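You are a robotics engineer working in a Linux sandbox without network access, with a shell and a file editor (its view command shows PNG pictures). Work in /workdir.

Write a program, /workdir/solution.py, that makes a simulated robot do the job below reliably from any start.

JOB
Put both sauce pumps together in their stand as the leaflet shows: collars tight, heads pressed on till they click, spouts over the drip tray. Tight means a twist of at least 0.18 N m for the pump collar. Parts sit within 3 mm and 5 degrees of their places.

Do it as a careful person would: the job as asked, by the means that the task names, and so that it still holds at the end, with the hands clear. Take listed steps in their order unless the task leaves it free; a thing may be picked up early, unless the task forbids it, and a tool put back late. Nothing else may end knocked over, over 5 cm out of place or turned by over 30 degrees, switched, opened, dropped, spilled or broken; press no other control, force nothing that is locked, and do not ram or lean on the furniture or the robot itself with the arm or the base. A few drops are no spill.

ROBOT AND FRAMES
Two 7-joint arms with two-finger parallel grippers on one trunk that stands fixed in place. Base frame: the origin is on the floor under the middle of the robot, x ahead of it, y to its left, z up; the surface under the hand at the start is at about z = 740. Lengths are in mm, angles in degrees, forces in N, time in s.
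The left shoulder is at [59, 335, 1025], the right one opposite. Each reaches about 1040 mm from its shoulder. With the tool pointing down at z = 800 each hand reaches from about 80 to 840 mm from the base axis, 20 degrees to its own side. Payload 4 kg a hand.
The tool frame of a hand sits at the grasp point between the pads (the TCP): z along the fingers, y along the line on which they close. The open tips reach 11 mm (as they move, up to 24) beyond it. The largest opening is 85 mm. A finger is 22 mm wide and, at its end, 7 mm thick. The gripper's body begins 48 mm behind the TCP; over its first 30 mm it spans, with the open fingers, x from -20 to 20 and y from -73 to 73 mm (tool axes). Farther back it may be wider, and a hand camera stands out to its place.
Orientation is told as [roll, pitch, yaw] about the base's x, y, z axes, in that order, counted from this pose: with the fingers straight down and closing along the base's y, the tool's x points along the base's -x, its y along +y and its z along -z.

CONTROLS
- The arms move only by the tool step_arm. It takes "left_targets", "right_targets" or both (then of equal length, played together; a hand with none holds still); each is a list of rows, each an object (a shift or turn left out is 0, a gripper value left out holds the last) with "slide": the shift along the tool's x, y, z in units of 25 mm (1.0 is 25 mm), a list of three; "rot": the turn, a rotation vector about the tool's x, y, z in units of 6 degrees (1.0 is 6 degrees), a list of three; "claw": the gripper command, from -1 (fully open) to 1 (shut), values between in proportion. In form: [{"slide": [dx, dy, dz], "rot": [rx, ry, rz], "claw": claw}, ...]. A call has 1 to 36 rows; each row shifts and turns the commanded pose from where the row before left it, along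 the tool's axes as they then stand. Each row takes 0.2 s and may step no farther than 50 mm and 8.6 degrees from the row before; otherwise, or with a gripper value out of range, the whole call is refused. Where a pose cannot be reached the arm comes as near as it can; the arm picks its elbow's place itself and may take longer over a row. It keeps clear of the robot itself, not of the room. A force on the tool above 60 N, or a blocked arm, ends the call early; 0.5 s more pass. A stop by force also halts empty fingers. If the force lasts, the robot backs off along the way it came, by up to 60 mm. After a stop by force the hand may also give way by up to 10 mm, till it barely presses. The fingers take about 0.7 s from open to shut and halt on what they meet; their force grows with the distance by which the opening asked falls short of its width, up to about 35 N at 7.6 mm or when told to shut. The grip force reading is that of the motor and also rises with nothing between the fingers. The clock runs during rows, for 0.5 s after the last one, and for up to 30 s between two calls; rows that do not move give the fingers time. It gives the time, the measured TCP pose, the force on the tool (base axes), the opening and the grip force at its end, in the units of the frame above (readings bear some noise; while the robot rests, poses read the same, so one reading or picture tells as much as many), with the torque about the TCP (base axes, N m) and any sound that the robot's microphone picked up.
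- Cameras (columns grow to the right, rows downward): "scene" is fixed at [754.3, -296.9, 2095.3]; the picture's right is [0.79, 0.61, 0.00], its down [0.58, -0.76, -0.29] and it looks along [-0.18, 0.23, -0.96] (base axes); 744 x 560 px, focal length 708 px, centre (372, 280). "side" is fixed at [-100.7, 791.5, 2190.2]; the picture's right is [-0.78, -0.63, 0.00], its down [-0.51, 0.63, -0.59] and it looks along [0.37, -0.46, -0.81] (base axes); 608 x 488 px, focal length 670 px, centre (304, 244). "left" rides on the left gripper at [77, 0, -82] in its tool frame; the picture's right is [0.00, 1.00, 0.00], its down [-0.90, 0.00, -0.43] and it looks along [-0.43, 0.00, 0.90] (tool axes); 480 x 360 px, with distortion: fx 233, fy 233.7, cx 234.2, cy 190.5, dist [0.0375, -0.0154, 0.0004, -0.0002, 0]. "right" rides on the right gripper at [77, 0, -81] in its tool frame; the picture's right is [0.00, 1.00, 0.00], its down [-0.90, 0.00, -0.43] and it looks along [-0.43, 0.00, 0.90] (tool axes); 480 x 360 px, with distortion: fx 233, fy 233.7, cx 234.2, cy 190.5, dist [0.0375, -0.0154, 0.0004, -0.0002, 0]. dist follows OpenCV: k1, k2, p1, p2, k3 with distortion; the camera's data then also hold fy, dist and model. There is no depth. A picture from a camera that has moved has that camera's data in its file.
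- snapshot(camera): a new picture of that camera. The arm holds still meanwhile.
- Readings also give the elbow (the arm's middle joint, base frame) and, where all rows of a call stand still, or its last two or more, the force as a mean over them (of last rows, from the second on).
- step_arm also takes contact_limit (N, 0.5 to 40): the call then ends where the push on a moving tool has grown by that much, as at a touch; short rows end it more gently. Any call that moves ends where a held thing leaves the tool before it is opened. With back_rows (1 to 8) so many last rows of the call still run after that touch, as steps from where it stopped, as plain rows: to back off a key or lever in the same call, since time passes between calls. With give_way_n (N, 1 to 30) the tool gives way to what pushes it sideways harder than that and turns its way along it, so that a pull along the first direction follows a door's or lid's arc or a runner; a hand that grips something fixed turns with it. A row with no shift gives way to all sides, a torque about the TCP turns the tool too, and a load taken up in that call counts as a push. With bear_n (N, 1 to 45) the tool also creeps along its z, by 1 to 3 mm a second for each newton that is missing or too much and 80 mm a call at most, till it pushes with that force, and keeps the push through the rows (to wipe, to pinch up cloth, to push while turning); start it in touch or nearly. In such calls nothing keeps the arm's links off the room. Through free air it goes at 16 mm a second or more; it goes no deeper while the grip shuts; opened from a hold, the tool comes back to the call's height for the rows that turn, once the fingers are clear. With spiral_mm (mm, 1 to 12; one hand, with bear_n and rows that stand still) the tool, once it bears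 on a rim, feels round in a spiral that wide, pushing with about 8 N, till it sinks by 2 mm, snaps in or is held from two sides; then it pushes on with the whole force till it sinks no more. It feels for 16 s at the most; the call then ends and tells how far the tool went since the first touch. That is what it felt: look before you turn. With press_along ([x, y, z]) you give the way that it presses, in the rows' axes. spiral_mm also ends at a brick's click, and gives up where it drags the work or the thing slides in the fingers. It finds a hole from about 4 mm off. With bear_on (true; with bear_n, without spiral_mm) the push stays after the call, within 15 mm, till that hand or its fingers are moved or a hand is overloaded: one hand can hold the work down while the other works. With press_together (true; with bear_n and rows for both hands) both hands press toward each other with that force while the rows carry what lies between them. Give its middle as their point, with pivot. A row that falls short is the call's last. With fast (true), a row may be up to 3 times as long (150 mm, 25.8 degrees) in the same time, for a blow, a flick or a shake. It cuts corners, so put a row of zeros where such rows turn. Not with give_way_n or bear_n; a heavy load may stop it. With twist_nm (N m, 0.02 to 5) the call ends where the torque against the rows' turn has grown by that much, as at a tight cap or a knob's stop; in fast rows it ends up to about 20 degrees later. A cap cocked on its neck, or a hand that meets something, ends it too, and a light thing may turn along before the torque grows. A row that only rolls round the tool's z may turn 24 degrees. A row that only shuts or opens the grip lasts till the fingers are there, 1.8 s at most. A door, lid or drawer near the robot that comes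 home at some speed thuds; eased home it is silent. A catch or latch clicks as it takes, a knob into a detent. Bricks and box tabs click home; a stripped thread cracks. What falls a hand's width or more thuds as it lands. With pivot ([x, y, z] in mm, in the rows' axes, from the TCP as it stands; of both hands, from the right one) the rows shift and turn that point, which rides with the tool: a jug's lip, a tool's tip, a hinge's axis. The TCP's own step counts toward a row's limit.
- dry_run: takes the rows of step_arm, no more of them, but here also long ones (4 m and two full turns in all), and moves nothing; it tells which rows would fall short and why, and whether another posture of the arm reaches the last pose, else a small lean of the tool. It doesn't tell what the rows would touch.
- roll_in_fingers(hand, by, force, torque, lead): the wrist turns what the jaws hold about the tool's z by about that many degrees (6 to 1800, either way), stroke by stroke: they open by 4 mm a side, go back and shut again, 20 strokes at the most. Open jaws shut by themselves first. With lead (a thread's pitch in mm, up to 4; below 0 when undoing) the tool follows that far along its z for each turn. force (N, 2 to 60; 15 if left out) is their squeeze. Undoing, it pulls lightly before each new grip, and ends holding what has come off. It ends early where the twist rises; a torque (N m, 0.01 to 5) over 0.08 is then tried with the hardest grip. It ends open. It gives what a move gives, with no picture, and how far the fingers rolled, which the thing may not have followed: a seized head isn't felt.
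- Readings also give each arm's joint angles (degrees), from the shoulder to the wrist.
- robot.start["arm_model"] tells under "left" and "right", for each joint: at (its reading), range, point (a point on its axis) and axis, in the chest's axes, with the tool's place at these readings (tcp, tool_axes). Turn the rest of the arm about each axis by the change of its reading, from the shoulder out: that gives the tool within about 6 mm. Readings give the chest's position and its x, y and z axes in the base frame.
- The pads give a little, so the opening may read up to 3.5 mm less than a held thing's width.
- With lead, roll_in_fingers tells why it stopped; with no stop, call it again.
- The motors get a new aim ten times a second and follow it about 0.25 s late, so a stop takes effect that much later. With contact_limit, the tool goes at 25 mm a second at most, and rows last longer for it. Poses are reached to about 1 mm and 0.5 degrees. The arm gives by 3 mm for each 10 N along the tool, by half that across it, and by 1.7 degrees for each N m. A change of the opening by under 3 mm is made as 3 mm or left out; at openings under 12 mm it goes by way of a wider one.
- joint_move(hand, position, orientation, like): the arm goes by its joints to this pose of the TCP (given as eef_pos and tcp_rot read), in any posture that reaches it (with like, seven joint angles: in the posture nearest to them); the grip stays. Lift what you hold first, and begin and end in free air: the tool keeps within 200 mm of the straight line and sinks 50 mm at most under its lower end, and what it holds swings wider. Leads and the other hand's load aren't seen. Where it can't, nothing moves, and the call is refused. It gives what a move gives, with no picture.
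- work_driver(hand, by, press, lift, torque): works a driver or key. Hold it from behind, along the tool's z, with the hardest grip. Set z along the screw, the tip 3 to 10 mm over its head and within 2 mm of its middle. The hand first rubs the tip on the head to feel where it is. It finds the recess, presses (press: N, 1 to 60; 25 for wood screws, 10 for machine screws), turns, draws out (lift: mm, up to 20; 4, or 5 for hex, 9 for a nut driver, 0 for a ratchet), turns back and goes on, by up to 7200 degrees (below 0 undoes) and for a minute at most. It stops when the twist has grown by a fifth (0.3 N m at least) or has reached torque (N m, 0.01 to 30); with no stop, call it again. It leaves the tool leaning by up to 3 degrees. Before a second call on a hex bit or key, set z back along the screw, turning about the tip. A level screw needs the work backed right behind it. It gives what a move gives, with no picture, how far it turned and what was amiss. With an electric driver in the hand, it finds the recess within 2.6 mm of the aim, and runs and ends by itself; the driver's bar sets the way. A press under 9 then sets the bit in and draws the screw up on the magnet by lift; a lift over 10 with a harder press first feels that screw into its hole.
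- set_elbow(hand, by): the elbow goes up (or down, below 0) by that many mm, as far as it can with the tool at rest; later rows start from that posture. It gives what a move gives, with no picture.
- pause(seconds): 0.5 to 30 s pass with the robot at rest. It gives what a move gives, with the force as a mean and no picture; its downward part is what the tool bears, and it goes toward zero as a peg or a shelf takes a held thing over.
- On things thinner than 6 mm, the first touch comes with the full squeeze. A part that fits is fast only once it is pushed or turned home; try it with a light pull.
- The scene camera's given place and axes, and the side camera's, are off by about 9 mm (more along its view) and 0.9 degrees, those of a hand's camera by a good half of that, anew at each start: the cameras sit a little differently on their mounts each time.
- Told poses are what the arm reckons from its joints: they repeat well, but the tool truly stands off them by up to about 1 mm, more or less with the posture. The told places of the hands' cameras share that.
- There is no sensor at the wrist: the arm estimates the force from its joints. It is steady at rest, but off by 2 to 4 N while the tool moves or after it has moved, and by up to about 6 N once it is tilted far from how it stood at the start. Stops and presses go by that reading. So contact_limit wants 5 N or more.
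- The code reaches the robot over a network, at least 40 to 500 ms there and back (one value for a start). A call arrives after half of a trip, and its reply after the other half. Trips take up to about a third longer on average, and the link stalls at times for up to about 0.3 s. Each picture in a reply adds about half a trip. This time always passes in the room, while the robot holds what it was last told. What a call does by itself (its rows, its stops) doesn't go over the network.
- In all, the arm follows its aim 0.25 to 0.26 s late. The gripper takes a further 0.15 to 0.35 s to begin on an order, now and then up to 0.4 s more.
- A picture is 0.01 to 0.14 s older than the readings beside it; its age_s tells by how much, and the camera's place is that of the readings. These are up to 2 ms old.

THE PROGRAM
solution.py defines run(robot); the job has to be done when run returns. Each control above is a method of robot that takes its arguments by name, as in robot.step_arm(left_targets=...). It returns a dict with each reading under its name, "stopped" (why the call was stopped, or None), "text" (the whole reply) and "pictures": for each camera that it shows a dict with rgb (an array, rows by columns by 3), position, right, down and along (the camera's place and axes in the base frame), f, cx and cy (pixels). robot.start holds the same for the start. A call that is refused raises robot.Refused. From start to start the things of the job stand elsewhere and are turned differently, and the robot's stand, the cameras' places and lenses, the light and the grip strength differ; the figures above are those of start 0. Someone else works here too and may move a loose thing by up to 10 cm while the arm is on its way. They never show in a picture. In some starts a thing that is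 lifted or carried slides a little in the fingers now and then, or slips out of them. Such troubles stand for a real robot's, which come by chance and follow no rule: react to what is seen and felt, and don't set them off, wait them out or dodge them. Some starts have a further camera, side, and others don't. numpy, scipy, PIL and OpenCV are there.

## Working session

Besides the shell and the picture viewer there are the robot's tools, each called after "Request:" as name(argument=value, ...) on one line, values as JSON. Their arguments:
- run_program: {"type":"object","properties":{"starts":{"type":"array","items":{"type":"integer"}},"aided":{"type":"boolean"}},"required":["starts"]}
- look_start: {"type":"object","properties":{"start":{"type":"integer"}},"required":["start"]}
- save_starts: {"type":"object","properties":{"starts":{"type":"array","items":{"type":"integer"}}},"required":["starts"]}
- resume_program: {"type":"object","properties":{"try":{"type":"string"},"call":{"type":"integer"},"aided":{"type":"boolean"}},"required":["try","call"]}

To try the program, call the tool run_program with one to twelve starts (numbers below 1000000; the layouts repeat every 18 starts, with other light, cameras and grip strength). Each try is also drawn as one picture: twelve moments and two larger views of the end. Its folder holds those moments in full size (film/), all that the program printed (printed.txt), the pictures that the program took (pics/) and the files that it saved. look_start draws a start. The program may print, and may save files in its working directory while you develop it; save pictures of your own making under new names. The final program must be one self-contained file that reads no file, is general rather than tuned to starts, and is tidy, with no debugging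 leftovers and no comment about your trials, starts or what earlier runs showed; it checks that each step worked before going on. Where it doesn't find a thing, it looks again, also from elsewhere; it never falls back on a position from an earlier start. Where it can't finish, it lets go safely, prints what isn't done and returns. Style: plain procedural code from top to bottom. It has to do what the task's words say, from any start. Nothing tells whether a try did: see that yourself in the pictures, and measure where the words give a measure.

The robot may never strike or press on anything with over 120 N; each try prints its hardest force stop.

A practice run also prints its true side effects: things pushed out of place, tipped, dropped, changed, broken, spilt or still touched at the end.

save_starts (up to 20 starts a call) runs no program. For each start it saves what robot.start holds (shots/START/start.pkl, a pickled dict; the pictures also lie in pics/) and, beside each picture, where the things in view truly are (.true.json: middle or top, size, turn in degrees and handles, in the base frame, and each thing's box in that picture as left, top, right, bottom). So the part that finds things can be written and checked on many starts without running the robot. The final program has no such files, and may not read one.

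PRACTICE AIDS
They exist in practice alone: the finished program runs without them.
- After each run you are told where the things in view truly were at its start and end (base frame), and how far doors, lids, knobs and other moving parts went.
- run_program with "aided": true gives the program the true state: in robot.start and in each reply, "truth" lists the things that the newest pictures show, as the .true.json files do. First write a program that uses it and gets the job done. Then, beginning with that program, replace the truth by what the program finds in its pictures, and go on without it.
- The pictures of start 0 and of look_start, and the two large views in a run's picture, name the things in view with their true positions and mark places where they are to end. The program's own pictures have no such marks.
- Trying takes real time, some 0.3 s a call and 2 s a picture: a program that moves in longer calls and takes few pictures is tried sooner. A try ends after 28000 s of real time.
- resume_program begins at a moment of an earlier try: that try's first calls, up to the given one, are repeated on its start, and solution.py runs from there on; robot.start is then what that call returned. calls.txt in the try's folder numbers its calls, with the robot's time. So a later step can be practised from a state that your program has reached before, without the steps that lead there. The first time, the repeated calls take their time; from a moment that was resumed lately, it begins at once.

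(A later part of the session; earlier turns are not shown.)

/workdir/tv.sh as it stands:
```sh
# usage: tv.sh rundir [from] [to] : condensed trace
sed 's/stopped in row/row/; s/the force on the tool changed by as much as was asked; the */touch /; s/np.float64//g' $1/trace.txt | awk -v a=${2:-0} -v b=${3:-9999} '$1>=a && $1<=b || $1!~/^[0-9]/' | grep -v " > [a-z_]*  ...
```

Request:
run_program(starts=[100,101,102,103,105,106,107,109,110], aided=true)

```text
start 100: the program ran to its end; ended at 686 s after 373 calls; force stops 1, the hardest at 60 N; side effects: none; picture: runs/016_start100/film.png
truly, at the start (base frame, mm): pump stand middle [493.0, -4.0, 762.0], turned 180.0 degrees; strawberry jar middle [636.0, 297.0, 785.0], turned -176.0 degrees; jar lid middle [522.0, 148.0, 762.0], turned 141.0 degrees; pump barrel middle [544.0, 305.0, 796.0], turned 16.0 degrees; valve ball middle [394.0, 166.0, 757.0], turned 21.0 degrees; pump plunger middle [283.0, 232.0, 801.0], turned 123.0 degrees; chocolate jar middle [605.0, -319.0, 789.0], turned -58.0 degrees; jar lid middle [532.0, -215.0, 762.0], turned -99.0 degrees; pump barrel middle [613.0, -199.0, 796.0], turned 36.0 degrees; valve ball middle [456.0, -202.0, 757.0], turned -166.0 degrees; pump plunger middle [531.0, -393.0, 791.0], turned 107.0 degrees; drip tray middle [266.0, -313.0, 756.0], turned 108.0 degrees; pump collar middle [342.0, 168.0, 763.0], turned 169.0 degrees; pump head middle [309.0, 298.0, 760.0], turned -106.0 degrees; pump collar middle [510.0, -300.0, 763.0], turned -150.0 degrees; pump head middle [408.0, -307.0, 760.0], turned 5.0 degrees
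truly, at the end (base frame, mm): pump stand middle [493.0, -4.0, 762.0], turned 180.0 degrees; strawberry jar middle [541.0, -41.0, 787.0], turned 178.0 degrees; jar lid middle [541.0, -42.0, 832.0], turned 177.0 degrees; pump barrel middle [542.0, 181.0, 796.0], turned 62.0 degrees; valve ball middle [540.0, -41.0, 770.0], turned 20.0 degrees; pump plunger middle [542.0, 181.0, 832.0], turned 116.0 degrees; chocolate jar middle [445.0, -41.0, 787.0], turned -1.0 degrees; jar lid middle [542.0, 181.0, 762.0], turned -88.0 degrees; pump barrel middle [540.0, -41.0, 806.0], turned 51.0 degrees; valve ball middle [542.0, 181.0, 760.0], turned 20.0 degrees; pump plunger middle [540.0, -41.0, 842.0], turned 151.0 degrees; drip tray middle [266.0, -313.0, 756.0], turned 108.0 degrees; pump collar middle [542.0, 180.0, 836.0], turned 170.0 degrees; pump head middle [309.0, 298.0, 760.0], turned -106.0 degrees; pump collar middle [541.0, -42.0, 846.0], turned -161.0 degrees; pump head middle [408.0, -307.0, 760.0], turned 5.0 degrees
Not done: no way was found to bring the collar to its place
 str:73 cho:22 lid:27 lid:28 bar:24 bar:28 bal:24 bal:28 plu:69 plu:28 col:140 | real 467 cpu 53 calls 374

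start 101: the program ran to its end; ended at 210 s after 99 calls; force stops 0; side effects: none; picture: runs/016_start101/film.png
truly, at the start (base frame, mm): pump stand middle [412.0, 2.0, 762.0], turned -33.0 degrees; strawberry jar middle [545.0, 267.0, 789.0], turned 85.0 degrees; jar lid middle [586.0, 186.0, 762.0], turned 86.0 degrees; pump barrel middle [301.0, 218.0, 796.0], turned 143.0 degrees; valve ball middle [354.0, 195.0, 757.0], turned -138.0 degrees; pump plunger middle [381.0, 303.0, 801.0], turned -89.0 degrees; chocolate jar middle [555.0, -300.0, 789.0], turned -90.0 degrees; jar lid middle [530.0, -201.0, 762.0], turned 20.0 degrees; pump barrel middle [455.0, -310.0, 796.0], turned -90.0 degrees; valve ball middle [475.0, -271.0, 757.0], turned -107.0 degrees; pump plunger middle [456.0, -385.0, 791.0], turned 102.0 degrees; drip tray middle [284.0, -307.0, 759.0], turned -118.0 degrees; pump collar middle [457.0, 401.0, 753.0], turned -170.0 degrees; pump head middle [282.0, 296.0, 760.0], turned -90.0 degrees; pump collar middle [395.0, -212.0, 763.0], turned 127.0 degrees; pump head middle [601.0, -412.0, 753.0], turned -38.0 degrees
truly, at the end (base frame, mm): pump stand middle [412.0, 2.0, 762.0], turned -33.0 degrees; strawberry jar middle [391.0, 59.0, 787.0], turned -33.0 degrees; jar lid middle [586.0, 186.0, 762.0], turned 86.0 degrees; pump barrel middle [301.0, 218.0, 796.0], turned 143.0 degrees; valve ball middle [354.0, 195.0, 757.0], turned -138.0 degrees; pump plunger middle [381.0, 303.0, 801.0], turned -89.0 degrees; chocolate jar middle [530.0, -282.0, 789.0], turned -90.0 degrees; jar lid middle [530.0, -201.0, 762.0], turned 20.0 degrees; pump barrel middle [455.0, -310.0, 796.0], turned -90.0 degrees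; valve ball middle [475.0, -271.0, 757.0], turned -107.0 degrees; pump plunger middle [456.0, -385.0, 791.0], turned 102.0 degrees; drip tray middle [284.0, -307.0, 759.0], turned -118.0 degrees; pump collar middle [457.0, 401.0, 753.0], turned -170.0 degrees; pump head middle [282.0, 296.0, 760.0], turned -90.0 degrees; pump collar middle [395.0, -212.0, 763.0], turned 127.0 degrees; pump head middle [601.0, -412.0, 753.0], turned -38.0 degrees
Not done: no way was found to bring the chocolate jar to its place
 str:41 | real 143 cpu 26 calls 100

start 102: the program ran to its end; ended at 867 s after 382 calls; force stops 0; side effects: none; picture: runs/016_start102/film.png
truly, at the start (base frame, mm): pump stand middle [359.0, 2.0, 762.0], turned -121.0 degrees; strawberry jar middle [524.0, 286.0, 789.0], turned 176.0 degrees; jar lid middle [558.0, 369.0, 758.0], turned 90.0 degrees; pump barrel middle [368.0, 215.0, 796.0], turned -179.0 degrees; valve ball middle [559.0, 81.0, 747.0], turned 15.0 degrees; pump plunger middle [443.0, 218.0, 801.0], turned 43.0 degrees; chocolate jar middle [541.0, -321.0, 789.0], turned -64.0 degrees; jar lid middle [568.0, -187.0, 762.0], turned 56.0 degrees; pump barrel middle [416.0, -390.0, 786.0], turned 87.0 degrees; valve ball middle [424.0, -340.0, 757.0], turned -148.0 degrees; pump plunger middle [465.0, -216.0, 801.0], turned 5.0 degrees; drip tray middle [310.0, -245.0, 759.0], turned -90.0 degrees; pump collar middle [512.0, 200.0, 763.0], turned 159.0 degrees; pump head middle [308.0, 286.0, 763.0], turned 15.0 degrees; pump collar middle [380.0, -180.0, 763.0], turned -90.0 degrees; pump head middle [380.0, -276.0, 763.0], turned 0.0 degrees
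truly, at the end (base frame, mm): pump stand middle [359.0, 2.0, 762.0], turned -121.0 degrees; strawberry jar middle [416.0, 24.0, 787.0], turned -122.0 degrees; jar lid middle [367.0, -60.0, 832.0], turned -122.0 degrees; pump barrel middle [367.0, -60.0, 806.0], turned 151.0 degrees; valve ball middle [417.0, 24.0, 770.0], turned 33.0 degrees; pump plunger middle [366.0, -60.0, 842.0], turned 20.0 degrees; chocolate jar middle [367.0, -59.0, 787.0], turned -122.0 degrees; jar lid middle [416.0, 24.0, 832.0], turned 57.0 degrees; pump barrel middle [417.0, 24.0, 806.0], turned 144.0 degrees; pump plunger middle [417.0, 24.0, 842.0], turned 25.0 degrees; drip tray middle [314.0, 30.0, 757.0], turned 59.0 degrees; pump collar middle [416.0, 24.0, 846.0], turned 115.0 degrees; pump head middle [335.0, -42.0, 895.0], turned -121.0 degrees; pump collar middle [367.0, -60.0, 846.0], turned -106.0 degrees; pump head middle [386.0, 43.0, 895.0], turned -121.0 degrees; pump parts board middle [440.0, -245.0, 759.0], turned -90.0 degrees
Both pumps are put together.
 str:50 cho:33 lid:28 lid:41 bar:36 bar:33 bal:38 bal:30 plu:28 plu:32 col:104 col:112 hea:36 hea:39 tra:79 | real 532 cpu 53 calls 383

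start 103: the program ran to its end; ended at 826 s after 353 calls; force stops 0; side effects: none; picture: runs/016_start103/film.png
truly, at the start (base frame, mm): pump stand middle [511.0, -38.0, 762.0], turned -180.0 degrees; strawberry jar middle [436.0, 213.0, 789.0], turned 86.0 degrees; jar lid middle [504.0, 333.0, 758.0], turned 150.0 degrees; pump barrel middle [348.0, 238.0, 796.0], turned -91.0 degrees; valve ball middle [635.0, 86.0, 747.0], turned 62.0 degrees; pump plunger middle [544.0, 222.0, 801.0], turned -94.0 degrees; chocolate jar middle [651.0, -414.0, 785.0], turned -99.0 degrees; jar lid middle [593.0, -235.0, 762.0], turned -90.0 degrees; pump barrel middle [520.0, -328.0, 796.0], turned -128.0 degrees; valve ball middle [664.0, -326.0, 747.0], turned -82.0 degrees; pump plunger middle [484.0, -252.0, 801.0], turned 96.0 degrees; drip tray middle [377.0, -348.0, 759.0], turned 33.0 degrees; pump collar middle [438.0, 78.0, 760.0], turned 175.0 degrees; pump head middle [320.0, 160.0, 760.0], turned -51.0 degrees; pump collar middle [418.0, -221.0, 763.0], turned -90.0 degrees; pump head middle [536.0, -430.0, 753.0], turned 93.0 degrees
truly, at the end (base frame, mm): pump stand middle [511.0, -38.0, 762.0], turned -180.0 degrees; strawberry jar middle [559.0, -75.0, 787.0], turned -2.0 degrees; jar lid middle [559.0, -75.0, 832.0], turned 177.0 degrees; pump barrel middle [463.0, -76.0, 806.0], turned -118.0 degrees; valve ball middle [463.0, -76.0, 770.0], turned -30.0 degrees; pump plunger middle [463.0, -76.0, 842.0], turned -127.0 degrees; chocolate jar middle [463.0, -75.0, 787.0], turned 179.0 degrees; jar lid middle [463.0, -76.0, 832.0], turned 178.0 degrees; pump barrel middle [560.0, -76.0, 806.0], turned -99.0 degrees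; valve ball middle [560.0, -76.0, 770.0], turned -74.0 degrees; pump plunger middle [560.0, -76.0, 842.0], turned 108.0 degrees; drip tray middle [377.0, -348.0, 759.0], turned 33.0 degrees; pump collar middle [463.0, -76.0, 846.0], turned 131.0 degrees; pump head middle [320.0, 160.0, 760.0], turned -51.0 degrees; pump collar middle [559.0, -75.0, 846.0], turned -44.0 degrees; pump head middle [536.0, -430.0, 753.0], turned 93.0 degrees
Not done: no way was found to bring the collar to its place
 str:47 cho:37 lid:32 lid:96 bar:30 bar:33 bal:37 bal:36 plu:33 plu:34 col:112 | real 484 cpu 51 calls 354

start 105: the program ran to its end; ended at 1029 s after 497 calls; force stops 0; side effects: none; picture: runs/016_start105/film.png
truly, at the start (base frame, mm): pump stand middle [500.0, -1.0, 762.0], turned -79.0 degrees; strawberry jar middle [555.0, 300.0, 789.0], turned -90.0 degrees; jar lid middle [503.0, 407.0, 752.0], turned -160.0 degrees; pump barrel middle [455.0, 310.0, 796.0], turned -90.0 degrees; valve ball middle [586.0, 349.0, 757.0], turned -7.0 degrees; pump plunger middle [408.0, 328.0, 801.0], turned -1.0 degrees; chocolate jar middle [550.0, -380.0, 785.0], turned 43.0 degrees; jar lid middle [589.0, -215.0, 762.0], turned 174.0 degrees; pump barrel middle [441.0, -386.0, 786.0], turned 100.0 degrees; valve ball middle [529.0, -215.0, 757.0], turned -100.0 degrees; pump plunger middle [497.0, -264.0, 801.0], turned 3.0 degrees; drip tray middle [310.0, -245.0, 759.0], turned -90.0 degrees; pump collar middle [556.0, 155.0, 763.0], turned 29.0 degrees; pump head middle [358.0, 256.0, 763.0], turned 86.0 degrees; pump collar middle [380.0, -180.0, 763.0], turned -90.0 degrees; pump head middle [380.0, -276.0, 763.0], turned 0.0 degrees
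truly, at the end (base frame, mm): pump stand middle [500.0, -1.0, 762.0], turned -79.0 degrees; strawberry jar middle [527.0, 54.0, 787.0], turned -81.0 degrees; jar lid middle [546.0, -41.0, 832.0], turned 98.0 degrees; pump barrel middle [546.0, -41.0, 806.0], turned -129.0 degrees; valve ball middle [546.0, -41.0, 770.0], turned -20.0 degrees; pump plunger middle [546.0, -41.0, 842.0], turned -50.0 degrees; chocolate jar middle [546.0, -41.0, 787.0], turned 99.0 degrees; jar lid middle [527.0, 54.0, 832.0], turned -82.0 degrees; pump barrel middle [528.0, 54.0, 806.0], turned 143.0 degrees; valve ball middle [528.0, 54.0, 770.0], turned -68.0 degrees; pump plunger middle [528.0, 54.0, 842.0], turned 26.0 degrees; drip tray middle [310.0, -245.0, 759.0], turned -90.0 degrees; pump collar middle [546.0, -41.0, 846.0], turned 27.0 degrees; pump head middle [358.0, 256.0, 763.0], turned 86.0 degrees; pump collar middle [527.0, 54.0, 846.0], turned -108.0 degrees; pump head middle [380.0, -276.0, 763.0], turned 0.0 degrees
Not done: no way was found to bring the collar to its place
 str:47 cho:31 lid:61 lid:30 bar:32 bar:31 bal:39 bal:30 plu:29 plu:30 col:118 | real 598 cpu 64 calls 498

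start 106: the program ran to its end; ended at 1326 s after 591 calls; force stops 0; side effects: none; picture: runs/016_start106/film.png
truly, at the start (base frame, mm): pump stand middle [502.0, -62.0, 762.0], turned -93.0 degrees; strawberry jar middle [608.0, 265.0, 786.0], turned -96.0 degrees; jar lid middle [512.0, 109.0, 762.0], turned -65.0 degrees; pump barrel middle [457.0, 199.0, 796.0], turned 48.0 degrees; valve ball middle [380.0, 102.0, 757.0], turned -26.0 degrees; pump plunger middle [316.0, 211.0, 801.0], turned -114.0 degrees; chocolate jar middle [590.0, -444.0, 784.0], turned -158.0 degrees; jar lid middle [584.0, -292.0, 762.0], turned 4.0 degrees; pump barrel middle [393.0, -322.0, 796.0], turned 175.0 degrees; valve ball middle [513.0, -352.0, 757.0], turned 179.0 degrees; pump plunger middle [366.0, -372.0, 801.0], turned 163.0 degrees; drip tray middle [284.0, -199.0, 759.0], turned -116.0 degrees; pump collar middle [517.0, 335.0, 753.0], turned -160.0 degrees; pump head middle [366.0, 214.0, 763.0], turned 179.0 degrees; pump collar middle [390.0, -270.0, 763.0], turned -97.0 degrees; pump head middle [430.0, -449.0, 753.0], turned -99.0 degrees
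truly, at the end (base frame, mm): pump stand middle [502.0, -62.0, 762.0], turned -93.0 degrees; strawberry jar middle [542.0, -16.0, 787.0], turned -92.0 degrees; jar lid middle [543.0, -16.0, 832.0], turned -92.0 degrees; pump barrel middle [542.0, -16.0, 806.0], turned 28.0 degrees; valve ball middle [542.0, -16.0, 770.0], turned -61.0 degrees; pump plunger middle [537.0, -111.0, 842.0], turned -72.0 degrees; chocolate jar middle [537.0, -112.0, 787.0], turned 86.0 degrees; jar lid middle [537.0, -112.0, 832.0], turned -95.0 degrees; pump barrel middle [536.0, -111.0, 806.0], turned -166.0 degrees; valve ball middle [536.0, -111.0, 770.0], turned 174.0 degrees; pump plunger middle [543.0, -16.0, 842.0], turned -161.0 degrees; drip tray middle [284.0, -199.0, 759.0], turned -116.0 degrees; pump collar middle [543.0, -16.0, 846.0], turned -172.0 degrees; pump head middle [508.0, -15.0, 898.0], turned -92.0 degrees; pump collar middle [537.0, -112.0, 846.0], turned -115.0 degrees; pump head middle [442.0, 35.0, 760.0], turned 13.0 degrees
Not done: no way was found to bring the head to its place
 str:43 cho:38 lid:33 lid:35 bar:33 bar:32 bal:32 bal:29 plu:29 plu:145 col:109 col:118 | real 785 cpu 84 calls 592

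start 107: the program ran to its end; ended at 1045 s after 493 calls; force stops 0; side effects: none; picture: runs/016_start107/film.png
truly, at the start (base frame, mm): pump stand middle [558.0, -5.0, 762.0], turned 167.0 degrees; strawberry jar middle [730.0, 289.0, 786.0], turned 62.0 degrees; jar lid middle [674.0, 186.0, 762.0], turned -110.0 degrees; pump barrel middle [425.0, 316.0, 796.0], turned 93.0 degrees; valve ball middle [423.0, 142.0, 757.0], turned -103.0 degrees; pump plunger middle [489.0, 323.0, 801.0], turned 149.0 degrees; chocolate jar middle [661.0, -367.0, 786.0], turned -48.0 degrees; jar lid middle [669.0, -227.0, 762.0], turned -58.0 degrees; pump barrel middle [551.0, -399.0, 786.0], turned -32.0 degrees; valve ball middle [555.0, -199.0, 757.0], turned -24.0 degrees; pump plunger middle [554.0, -239.0, 801.0], turned -91.0 degrees; drip tray middle [381.0, -281.0, 759.0], turned -88.0 degrees; pump collar middle [498.0, 132.0, 761.0], turned 83.0 degrees; pump head middle [386.0, 232.0, 763.0], turned 14.0 degrees; pump collar middle [484.0, -161.0, 763.0], turned -11.0 degrees; pump head middle [478.0, -268.0, 763.0], turned -1.0 degrees
truly, at the end (base frame, mm): pump stand middle [558.0, -5.0, 762.0], turned 167.0 degrees; strawberry jar middle [597.0, -51.0, 787.0], turned -14.0 degrees; jar lid middle [503.0, -31.0, 832.0], turned 164.0 degrees; pump barrel middle [504.0, -31.0, 806.0], turned 49.0 degrees; valve ball middle [597.0, -51.0, 770.0], turned 66.0 degrees; pump plunger middle [503.0, -31.0, 842.0], turned 103.0 degrees; chocolate jar middle [503.0, -31.0, 787.0], turned -14.0 degrees; jar lid middle [597.0, -51.0, 832.0], turned -15.0 degrees; pump plunger middle [597.0, -52.0, 842.0], turned -63.0 degrees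; drip tray middle [381.0, -281.0, 759.0], turned -88.0 degrees; pump collar middle [503.0, -31.0, 846.0], turned 32.0 degrees; pump head middle [386.0, 232.0, 763.0], turned 14.0 degrees; pump collar middle [597.0, -51.0, 846.0], turned 5.0 degrees; pump head middle [471.0, -208.0, 763.0], turned 140.0 degrees; pump parts board middle [540.0, 245.0, 759.0], turned -90.0 degrees; pump parts board middle [539.0, -239.0, 759.0], turned -91.0 degrees
Not done: the head would not go into its place
 str:50 cho:35 lid:25 lid:33 bar:33 bar:32 bal:34 bal:35 plu:75 plu:32 col:124 col:122 | real 670 cpu 60 calls 494

start 109: the program ran to its end; ended at 878 s after 443 calls; force stops 0; side effects: none; picture: runs/016_start109/film.png
truly, at the start (base frame, mm): pump stand middle [482.0, -4.0, 762.0], turned -21.0 degrees; strawberry jar middle [595.0, 313.0, 789.0], turned 51.0 degrees; jar lid middle [476.0, 385.0, 754.0], turned -77.0 degrees; pump barrel middle [655.0, 156.0, 753.0], turned -111.0 degrees; valve ball middle [318.0, 193.0, 757.0], turned -103.0 degrees; pump plunger middle [507.0, 301.0, 801.0], turned -19.0 degrees; chocolate jar middle [619.0, -333.0, 787.0], turned 82.0 degrees; jar lid middle [523.0, -239.0, 762.0], turned -4.0 degrees; pump barrel middle [589.0, -216.0, 796.0], turned 156.0 degrees; valve ball middle [375.0, -308.0, 757.0], turned -54.0 degrees; pump plunger middle [435.0, -241.0, 801.0], turned 28.0 degrees; drip tray middle [300.0, -291.0, 759.0], turned -75.0 degrees; pump collar middle [458.0, 147.0, 763.0], turned -169.0 degrees; pump head middle [315.0, 290.0, 763.0], turned 136.0 degrees; pump collar middle [380.0, -180.0, 763.0], turned -90.0 degrees; pump head middle [440.0, -391.0, 753.0], turned 65.0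 degrees
truly, at the end (base frame, mm): pump stand middle [482.0, -4.0, 762.0], turned -21.0 degrees; strawberry jar middle [450.0, 47.0, 787.0], turned -22.0 degrees; jar lid middle [450.0, 47.0, 832.0], turned 156.0 degrees; pump barrel middle [450.0, 47.0, 806.0], turned -102.0 degrees; valve ball middle [541.0, 14.0, 770.0], turned -96.0 degrees; pump plunger middle [540.0, 14.0, 842.0], turned -60.0 degrees; chocolate jar middle [540.0, 14.0, 787.0], turned 158.0 degrees; jar lid middle [540.0, 14.0, 832.0], turned -23.0 degrees; pump barrel middle [541.0, 14.0, 806.0], turned -176.0 degrees; valve ball middle [450.0, 47.0, 770.0], turned -43.0 degrees; pump plunger middle [450.0, 47.0, 842.0], turned 48.0 degrees; drip tray middle [300.0, -291.0, 759.0], turned -75.0 degrees; pump collar middle [540.0, 14.0, 846.0], turned -130.0 degrees; pump head middle [315.0, 290.0, 763.0], turned 136.0 degrees; pump collar middle [450.0, 47.0, 846.0], turned -32.0 degrees; pump head middle [440.0, -391.0, 753.0], turned 65.0 degrees
Not done: no way was found to bring the collar to its place
 str:46 cho:35 lid:65 lid:29 bar:27 bar:85 bal:26 bal:27 plu:26 plu:94 col:101 | real 575 cpu 75 calls 444

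start 110: the program ran to its end; ended at 891 s after 422 calls; force stops 0; side effects: none; picture: runs/016_start110/film.png
truly, at the start (base frame, mm): pump stand middle [454.0, 11.0, 762.0], turned -100.0 degrees; strawberry jar middle [694.0, 266.0, 789.0], turned 65.0 degrees; jar lid middle [682.0, 174.0, 762.0], turned 107.0 degrees; pump barrel middle [487.0, 221.0, 796.0], turned 14.0 degrees; valve ball middle [466.0, 159.0, 757.0], turned 87.0 degrees; pump plunger middle [499.0, 278.0, 801.0], turned -139.0 degrees; chocolate jar middle [654.0, -320.0, 789.0], turned -139.0 degrees; jar lid middle [632.0, -191.0, 762.0], turned -180.0 degrees; pump barrel middle [529.0, -158.0, 796.0], turned -89.0 degrees; valve ball middle [539.0, -270.0, 757.0], turned 168.0 degrees; pump plunger middle [513.0, -387.0, 791.0], turned 54.0 degrees; drip tray middle [371.0, -305.0, 759.0], turned -69.0 degrees; pump collar middle [637.0, 390.0, 753.0], turned -60.0 degrees; pump head middle [392.0, 280.0, 760.0], turned -127.0 degrees; pump collar middle [480.0, -180.0, 763.0], turned -90.0 degrees; pump head middle [473.0, -275.0, 763.0], turned 175.0 degrees
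truly, at the end (base frame, mm): pump stand middle [454.0, 11.0, 762.0], turned -100.0 degrees; strawberry jar middle [499.0, 52.0, 787.0], turned 80.0 degrees; jar lid middle [482.0, -44.0, 832.0], turned 80.0 degrees; pump barrel middle [482.0, -44.0, 806.0], turned -5.0 degrees; valve ball middle [498.0, 52.0, 770.0], turned 74.0 degrees; pump plunger middle [481.0, -44.0, 842.0], turned -164.0 degrees; chocolate jar middle [482.0, -43.0, 787.0], turned -100.0 degrees; jar lid middle [498.0, 52.0, 832.0], turned -100.0 degrees; pump barrel middle [498.0, 52.0, 806.0], turned -73.0 degrees; pump plunger middle [499.0, 53.0, 842.0], turned 97.0 degrees; drip tray middle [401.0, 21.0, 757.0], turned 80.0 degrees; pump collar middle [482.0, -44.0, 846.0], turned -168.0 degrees; pump head middle [446.0, -38.0, 895.0], turned -101.0 degrees; pump collar middle [498.0, 52.0, 846.0], turned -59.0 degrees; pump head middle [463.0, 59.0, 895.0], turned -100.0 degrees; pump parts board middle [540.0, 245.0, 759.0], turned -90.0 degrees
Both pumps are put together.
 str:44 cho:32 lid:26 lid:29 bar:33 bar:31 bal:29 bal:32 plu:27 plu:30 col:139 col:123 hea:86 hea:52 tra:39 | real 576 cpu 54 calls 423
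```

```bash
cd /workdir && ./tv.sh runs/016_start100 0 175 | grep -v "refit True.*sc 0.[6-9]\|refit True.*sc 1" | cut -c1-200 | head -70; echo; ./tv.sh runs/016_start101 70 | tail -12
```

```text
  24 p9     59.0 < calibrate_cameras stand [492.9  -4.3 762.5] yaw 180 tilt 0.0 sc 0.00 | err [-0.1 -0.3  0.5] tyaw 180.0 ttilt 0 [array([ 73.1,   2. , -82.1]), array([ 75.1,  -4.8, -88.5]), array([ 0
  24 p9     59.0 > take_stock missing ['left mat', 'right mat', 'strawberry jar', 'chocolate jar', 'tray', 'lid', 'lid', 'head', 'head', 'collar', 'collar', 'barrel', 'barrel', 'plunger', 'plunger', '
  56 p23   114.5   < search left mat [442.8 234.4 739.3] yaw -3 tilt 0.1 sc 0.79 
  56 p23   114.5   < search right mat [ 453.  -229.6  739.5] yaw -5 tilt 0.1 sc 0.81 
  56 p23   114.5   < search strawberry jar [636.1 296.  784.5] yaw 4 tilt 15.2 sc 0.95 | err [ 0.1 -1.  -0.5] tyaw -176.0 ttilt 16 
  56 p23   114.5   < search chocolate jar [ 604.2 -319.3  788.3] yaw 122 tilt 0.4 sc 0.82 | err [-0.8 -0.3 -0.7] tyaw -58.0 ttilt 0 
  56 p23   114.5   < search tray [ 265.6 -313.5  755.4] yaw 109 tilt 18.8 sc 1.03 | err [-0.4 -0.5 -0.6] tyaw 108.0 ttilt 21 
  56 p23   114.5   < search lid [522.5 147.3 762.3] yaw 141 tilt 0.6 sc 1.03 | err [ 0.5 -0.7  0.3] tyaw 141.0 ttilt 0 
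  56 p23   114.5   < search lid [ 531.9 -215.   762.8] yaw 81 tilt 0.8 sc 0.98 | err [-0.1  0.   0.8] tyaw -99.0 ttilt 0 
  56 p23   114.5   < search head [ 407.4 -307.3  759.8] yaw 5 tilt 6.9 sc 1.00 | err [-0.6 -0.3 -0.2] tyaw 5.0 ttilt 7 
  56 p23   114.5   < search head [308.8 298.2 759.1] yaw -106 tilt 6.7 sc 0.94 | err [-0.2  0.2 -0.9] tyaw -106.0 ttilt 7 
  56 p23   114.5   < search collar [342.4 167.8 763.4] yaw -0 tilt 0.4 sc 1.07 | err [ 0.4 -0.2  0.4] tyaw 169.0 ttilt 0 
  56 p23   114.5   < search collar [ 509.7 -300.3  763.2] yaw -0 tilt 0.4 sc 1.05 | err [-0.3 -0.3  0.2] tyaw -150.0 ttilt 0 
  56 p23   114.5   < search barrel [ 612.3 -199.5  797. ] yaw -0 tilt 0.4 sc 0.92 | err [-0.7 -0.5  1. ] tyaw 36.0 ttilt 0 
  56 p23   114.5   < search barrel [544.7 304.7 796.5] yaw -0 tilt 0.6 sc 0.91 | err [ 0.7 -0.3  0.5] tyaw 16.0 ttilt 0 
  56 p23   114.5   < search plunger [ 530.7 -393.1  790.6] yaw 7 tilt 0.1 sc 0.78 | err [-0.3 -0.1 -0.4] tyaw 107.0 ttilt 0 
  56 p23   114.5   < search plunger [283.4 231.7 800. ] yaw 6 tilt 0.3 sc 0.78 | err [ 0.4 -0.3 -1. ] tyaw 123.0 ttilt 0 
  56 p23   114.5   < search ball [394.3 166.1 757. ] yaw -0 tilt 0.0 sc 1.21 | err [ 0.3  0.1 -0. ] tyaw 21.0 ttilt 0 
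  56 p23   114.5   < search ball [ 455.5 -202.9  756.7] yaw -0 tilt 0.0 sc 1.14 | err [-0.5 -0.9 -0.3] tyaw -166.0 ttilt 0 
  56 p23   114.5 < take_stock missing [] cpu 16
  56 p23   114.5 == install strawberry jar
  57 p23   114.5 < make_plan left price 4.9 tilt 30 w 74  at [634.7 295.9 779.2] 
  65 p25   141.1 < pick True w 74.1 85.3 
  67 p26   144.8   in hand moved(tool) [ 1.   0.2 -0.7] [-0.2  0.1  0.1] w 74.1 strawberry jar [500.1 -42.2 912.3] yaw 179 tilt 0.3 sc 0.67 | err [ 0.1 -0.2  0.3] tyaw 180.0 ttilt 0
  70 p27   147.6   in hand moved(tool) [ 0.2  0.2 -0.3] [ 0.3 -0.  -0.4] w 74.1 strawberry jar [540.5 -41.9 831.2] yaw -180 tilt 0.4 sc 0.72 | err [-0.5 -0.9  0.2] tyaw 180.0 ttilt 0
  70 p27   147.6   < refit False stand [493.1  -4.4 762.5] yaw 180 tilt 0.0 sc 0.43 | err [ 0.1 -0.4  0.5] tyaw 180.0 ttilt 0 
  71 p27   149.4 < insert False w 74.1 85.3 
  73 p28   152.8   in hand moved(tool) [-0.1 -0.3  0. ] [-0.1  0.   0.5] w 74.1 strawberry jar [ 340.2 -219.4  911.7] yaw 159 tilt 0.3 sc 0.66 | err [-0.8 -0.4  0.7] tyaw 160.0 ttilt 0
  75 p28   154.3   ! step_arm left {'contact_limit': 6} row 2 (left hand): touch c [] [338.5, -220.1, 819.1] F [0.7, -1.1, 4.0] w 74.1
  77 p28   158.5 < put_down None w 85.3 85.3 
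  79 p28   163.1 < make_plan right price 1.0 tilt 0 w 54  at [ 340.  -220.   783.5] 
  87 p30   176.0 < pick True w 85.3 54.1 
  89 p31   179.1   in hand moved(tool) [-0.2  0.2  0.4] [ 0.1  0.2 -0.1] w 54.1 strawberry jar [540.6 -81.7 911.8] yaw -180 tilt 0.2 sc 0.74 | err [-0.4 -1.7 -0.2] tyaw -180.0 ttilt 0
  92 p32   181.8   in hand moved(tool) [ 0.  -0.   0.2] [ 0.   0.2 -0. ] w 54.1 strawberry jar [540.3 -42.2 831.1] yaw 180 tilt 0.3 sc 0.73 | err [ 0.3 -1.2 -0.9] tyaw 180.0 ttilt 0
  93 p32   181.8   ! step_arm right {'contact_limit': 6} row 7 (right hand): touch [] [540.0, -40.9, 824.0] F [0.3, -0.5, -0.1] w 54.1
  93 p32   185.0 < insert True w 85.3 54.1 
  96 p33   187.7 < in_place True w 85.3 67.1 
  96 p33   187.7 == install chocolate jar
  97 p33   187.7 < make_plan right price 0.5 tilt 0 w 54  at [ 604.2 -319.4  782.9] 
 102 p35   193.1   < refit None collar [ 509.7 -300.3  763.2] yaw -0 tilt 0.4 sc 1.05 | err [-0.3 -0.3  0.2] tyaw -150.0 ttilt 0 
 105 p35   198.8 < pick True w 85.3 54.1 
 107 p36   202.2   in hand moved(tool) [-0.2  0.1 -0. ] [ 0.3 -0.   0.1] w 54.1 chocolate jar [444.4 -81.5 912. ] yaw 180 tilt 0.2 sc 0.63 | err [ 0.4 -1.5 -0. ] tyaw 0.0 ttilt 0
 110 p37   204.7   in hand moved(tool) [0.  0.  0.1] [-0.1  0.   0. ] w 54.1 chocolate jar [444.8 -42.3 830.7] yaw 179 tilt 0.1 sc 0.56 | err [-0.2 -1.3 -0.3] tyaw 0.0 ttilt 0
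 111 p37   204.7   ! step_arm right {'contact_limit': 6} row 7 (right hand): touch [] [445.0, -41.9, 823.7] F [0.5, -0.8, 0.6] w 54.1
 111 p37   207.8 < insert True w 85.3 54.1 
 114 p38   210.3 < in_place True w 85.3 67.1 
 114 p38   210.3 == install lid
 116 p38   215.1 < make_plan left price 1.1 tilt 0 w 32  at [522.5 147.4 756.6] 
 119 p39   219.6   < refit None ball [394.3 166.1 757. ] yaw -0 tilt 0.0 sc 1.21 | err [ 0.3  0.1 -0. ] tyaw 21.0 ttilt 0 
 121 p40   220.9   < refit None ball [394.3 166.1 757. ] yaw -0 tilt 0.0 sc 1.21 | err [ 0.3  0.1 -0. ] tyaw 21.0 ttilt 0 
 124 p40   226.7 < pick True w 32.0 67.1 
 127 p41   231.1   in hand moved(tool) [ 0.1  0.2 -0.2] [ 0.   0.6 -0.3] w 32.0 lid [499.8 -42.  885.7] yaw 179 tilt 0.2 sc 0.79 | err [-0.2 -1.   0.7] tyaw 179.0 ttilt 0
 130 p42   233.5   in hand moved(tool) [-0.2  0.   0.1] [ 0.  -0.3 -0.4] w 32.0 lid [538.8 -41.8 844.9] yaw -180 tilt 0.3 sc 0.75 | err [-1.2 -0.8 -0.1] tyaw 180.0 ttilt 1
 131 p42   233.5   ! step_arm left {'contact_limit': 6} row 4 (left hand): touch c [] [540.0, -41.7, 854.5] F [0.6, 0.6, 1.3] w 32.0
 131 p42   235.5 < insert True w 32.0 67.1 
 134 p43   238.0 < in_place True w 45.2 67.1 
 134 p43   238.0 == install lid
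 136 p43   242.2 < make_plan right price 1.7 tilt 0 w 32  at [ 531.9 -215.   757.1] 
 144 p45   254.7 < pick True w 45.2 30.7 
 146 p46   259.7   in hand moved(tool) [ 0.5  0.3 -1.3] [-0.2  1.4 -0.2] w 30.7 lid [407.2 -31.5 886.8] yaw -0 tilt 1.6 sc 0.81 | err [-0.8 -0.5 -0.2] tyaw 180.0 ttilt 1
 149 p47   262.0   in hand moved(tool) [ 0.5 -0.1 -0.5] [0.1 0.4 0.6] w 30.7 lid [445.7 -41.4 845.6] yaw -1 tilt 0.3 sc 0.73 | err [-1.3 -0.4 -0.4] tyaw 179.0 ttilt 0
 150 p47   262.0   ! step_arm right {'contact_limit': 6} row 4 (right hand): touch [] [445.1, -40.8, 853.1] F [0.1, -0.3, 1.2] w 30.7
 150 p47   263.9 < insert True w 45.2 30.7 
 153 p48   266.4 < in_place True w 45.2 45.5 
 153 p48   266.4 == install barrel
 154 p48   266.4 < make_plan right price 2.3 tilt 0 w 30  at [ 612.3 -199.5  804.3] 
 162 p50   278.7 < pick True w 45.2 29.9 
 164 p51   281.4   in hand moved(tool) [ 0.1  0.2 -0.3] [ 0.1 -0.1  0. ] w 29.1 barrel [503.9 -61.5 919.6] yaw -150 tilt 0.4 sc 0.70 | err [-1.1 -1.5 -0.4] tyaw 61.0 ttilt 0
 167 p52   283.8   in hand moved(tool) [ 0.2 -0.1 -0.2] [0.  0.1 0. ] w 29.1 barrel [539.3 -40.9 897.7] yaw -151 tilt 0.1 sc 0.62 | err [-0.7 -0.9  0.7] tyaw 61.0 ttilt 0
 168 p52   288.2 < insert True w 45.2 29.1 

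  98 p36   202.2   < refit None head [281.9 296.  758. ] yaw -90 tilt 7.6 sc 0.95 | err [-0.1 -0.  -2. ] tyaw -90.0 ttilt 7 
  98 p36   202.2   < refit None collar [456.8 401.5 753. ] yaw 0 tilt 0.9 sc 1.08 | err [-0.2  0.5  0. ] tyaw -170.0 ttilt 0 
  98 p36   202.2   < refit True collar [ 395.3 -211.8  763.3] yaw 0 tilt 0.0 sc 1.07 | err [0.3 0.2 0.3] tyaw 127.0 ttilt 0 
  98 p36   202.2   < refit True barrel [ 455.3 -309.6  796.5] yaw 0 tilt 0.0 sc 0.88 | err [0.3 0.4 0.5] tyaw -90.0 ttilt 0 
  98 p36   202.2   < refit None barrel [300.6 218.  797.2] yaw 0 tilt 0.4 sc 0.90 | err [-0.4  0.   1.2] tyaw 143.0 ttilt 0 
  98 p36   202.2   < refit None plunger [380.8 303.2 800.3] yaw -0 tilt 0.1 sc 0.81 | err [-75.2 688.2   9.3] tyaw 102.0 ttilt 0 
  98 p36   202.2   < refit True plunger [ 456.6 -384.4  790.9] yaw 6 tilt 0.0 sc 0.80 | err [ 0.6  0.6 -0.1] tyaw 102.0 ttilt 0 
  98 p36   202.2   < refit True ball [ 475.4 -270.3  756.5] yaw 0 tilt 0.0 sc 0.67 | err [ 0.4  0.7 -0.5] tyaw -107.0 ttilt 0 
  98 p36   202.2   < refit None ball [353.9 195.1 756.2] yaw -0 tilt 0.0 sc 1.13 | err [-0.1  0.1 -0.8] tyaw -138.0 ttilt 0 
  98 p36   202.2   < search chocolate jar [ 530.1 -282.   788.5] yaw 90 tilt 179.8 sc 0.85 | err [ 0.1  0.  -0.5] tyaw -90.0 ttilt 0 cpu 3
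  98 p36   202.2 < take_stock missing [] cpu 4
  98 p36   202.2 < make_plan NONE 
```

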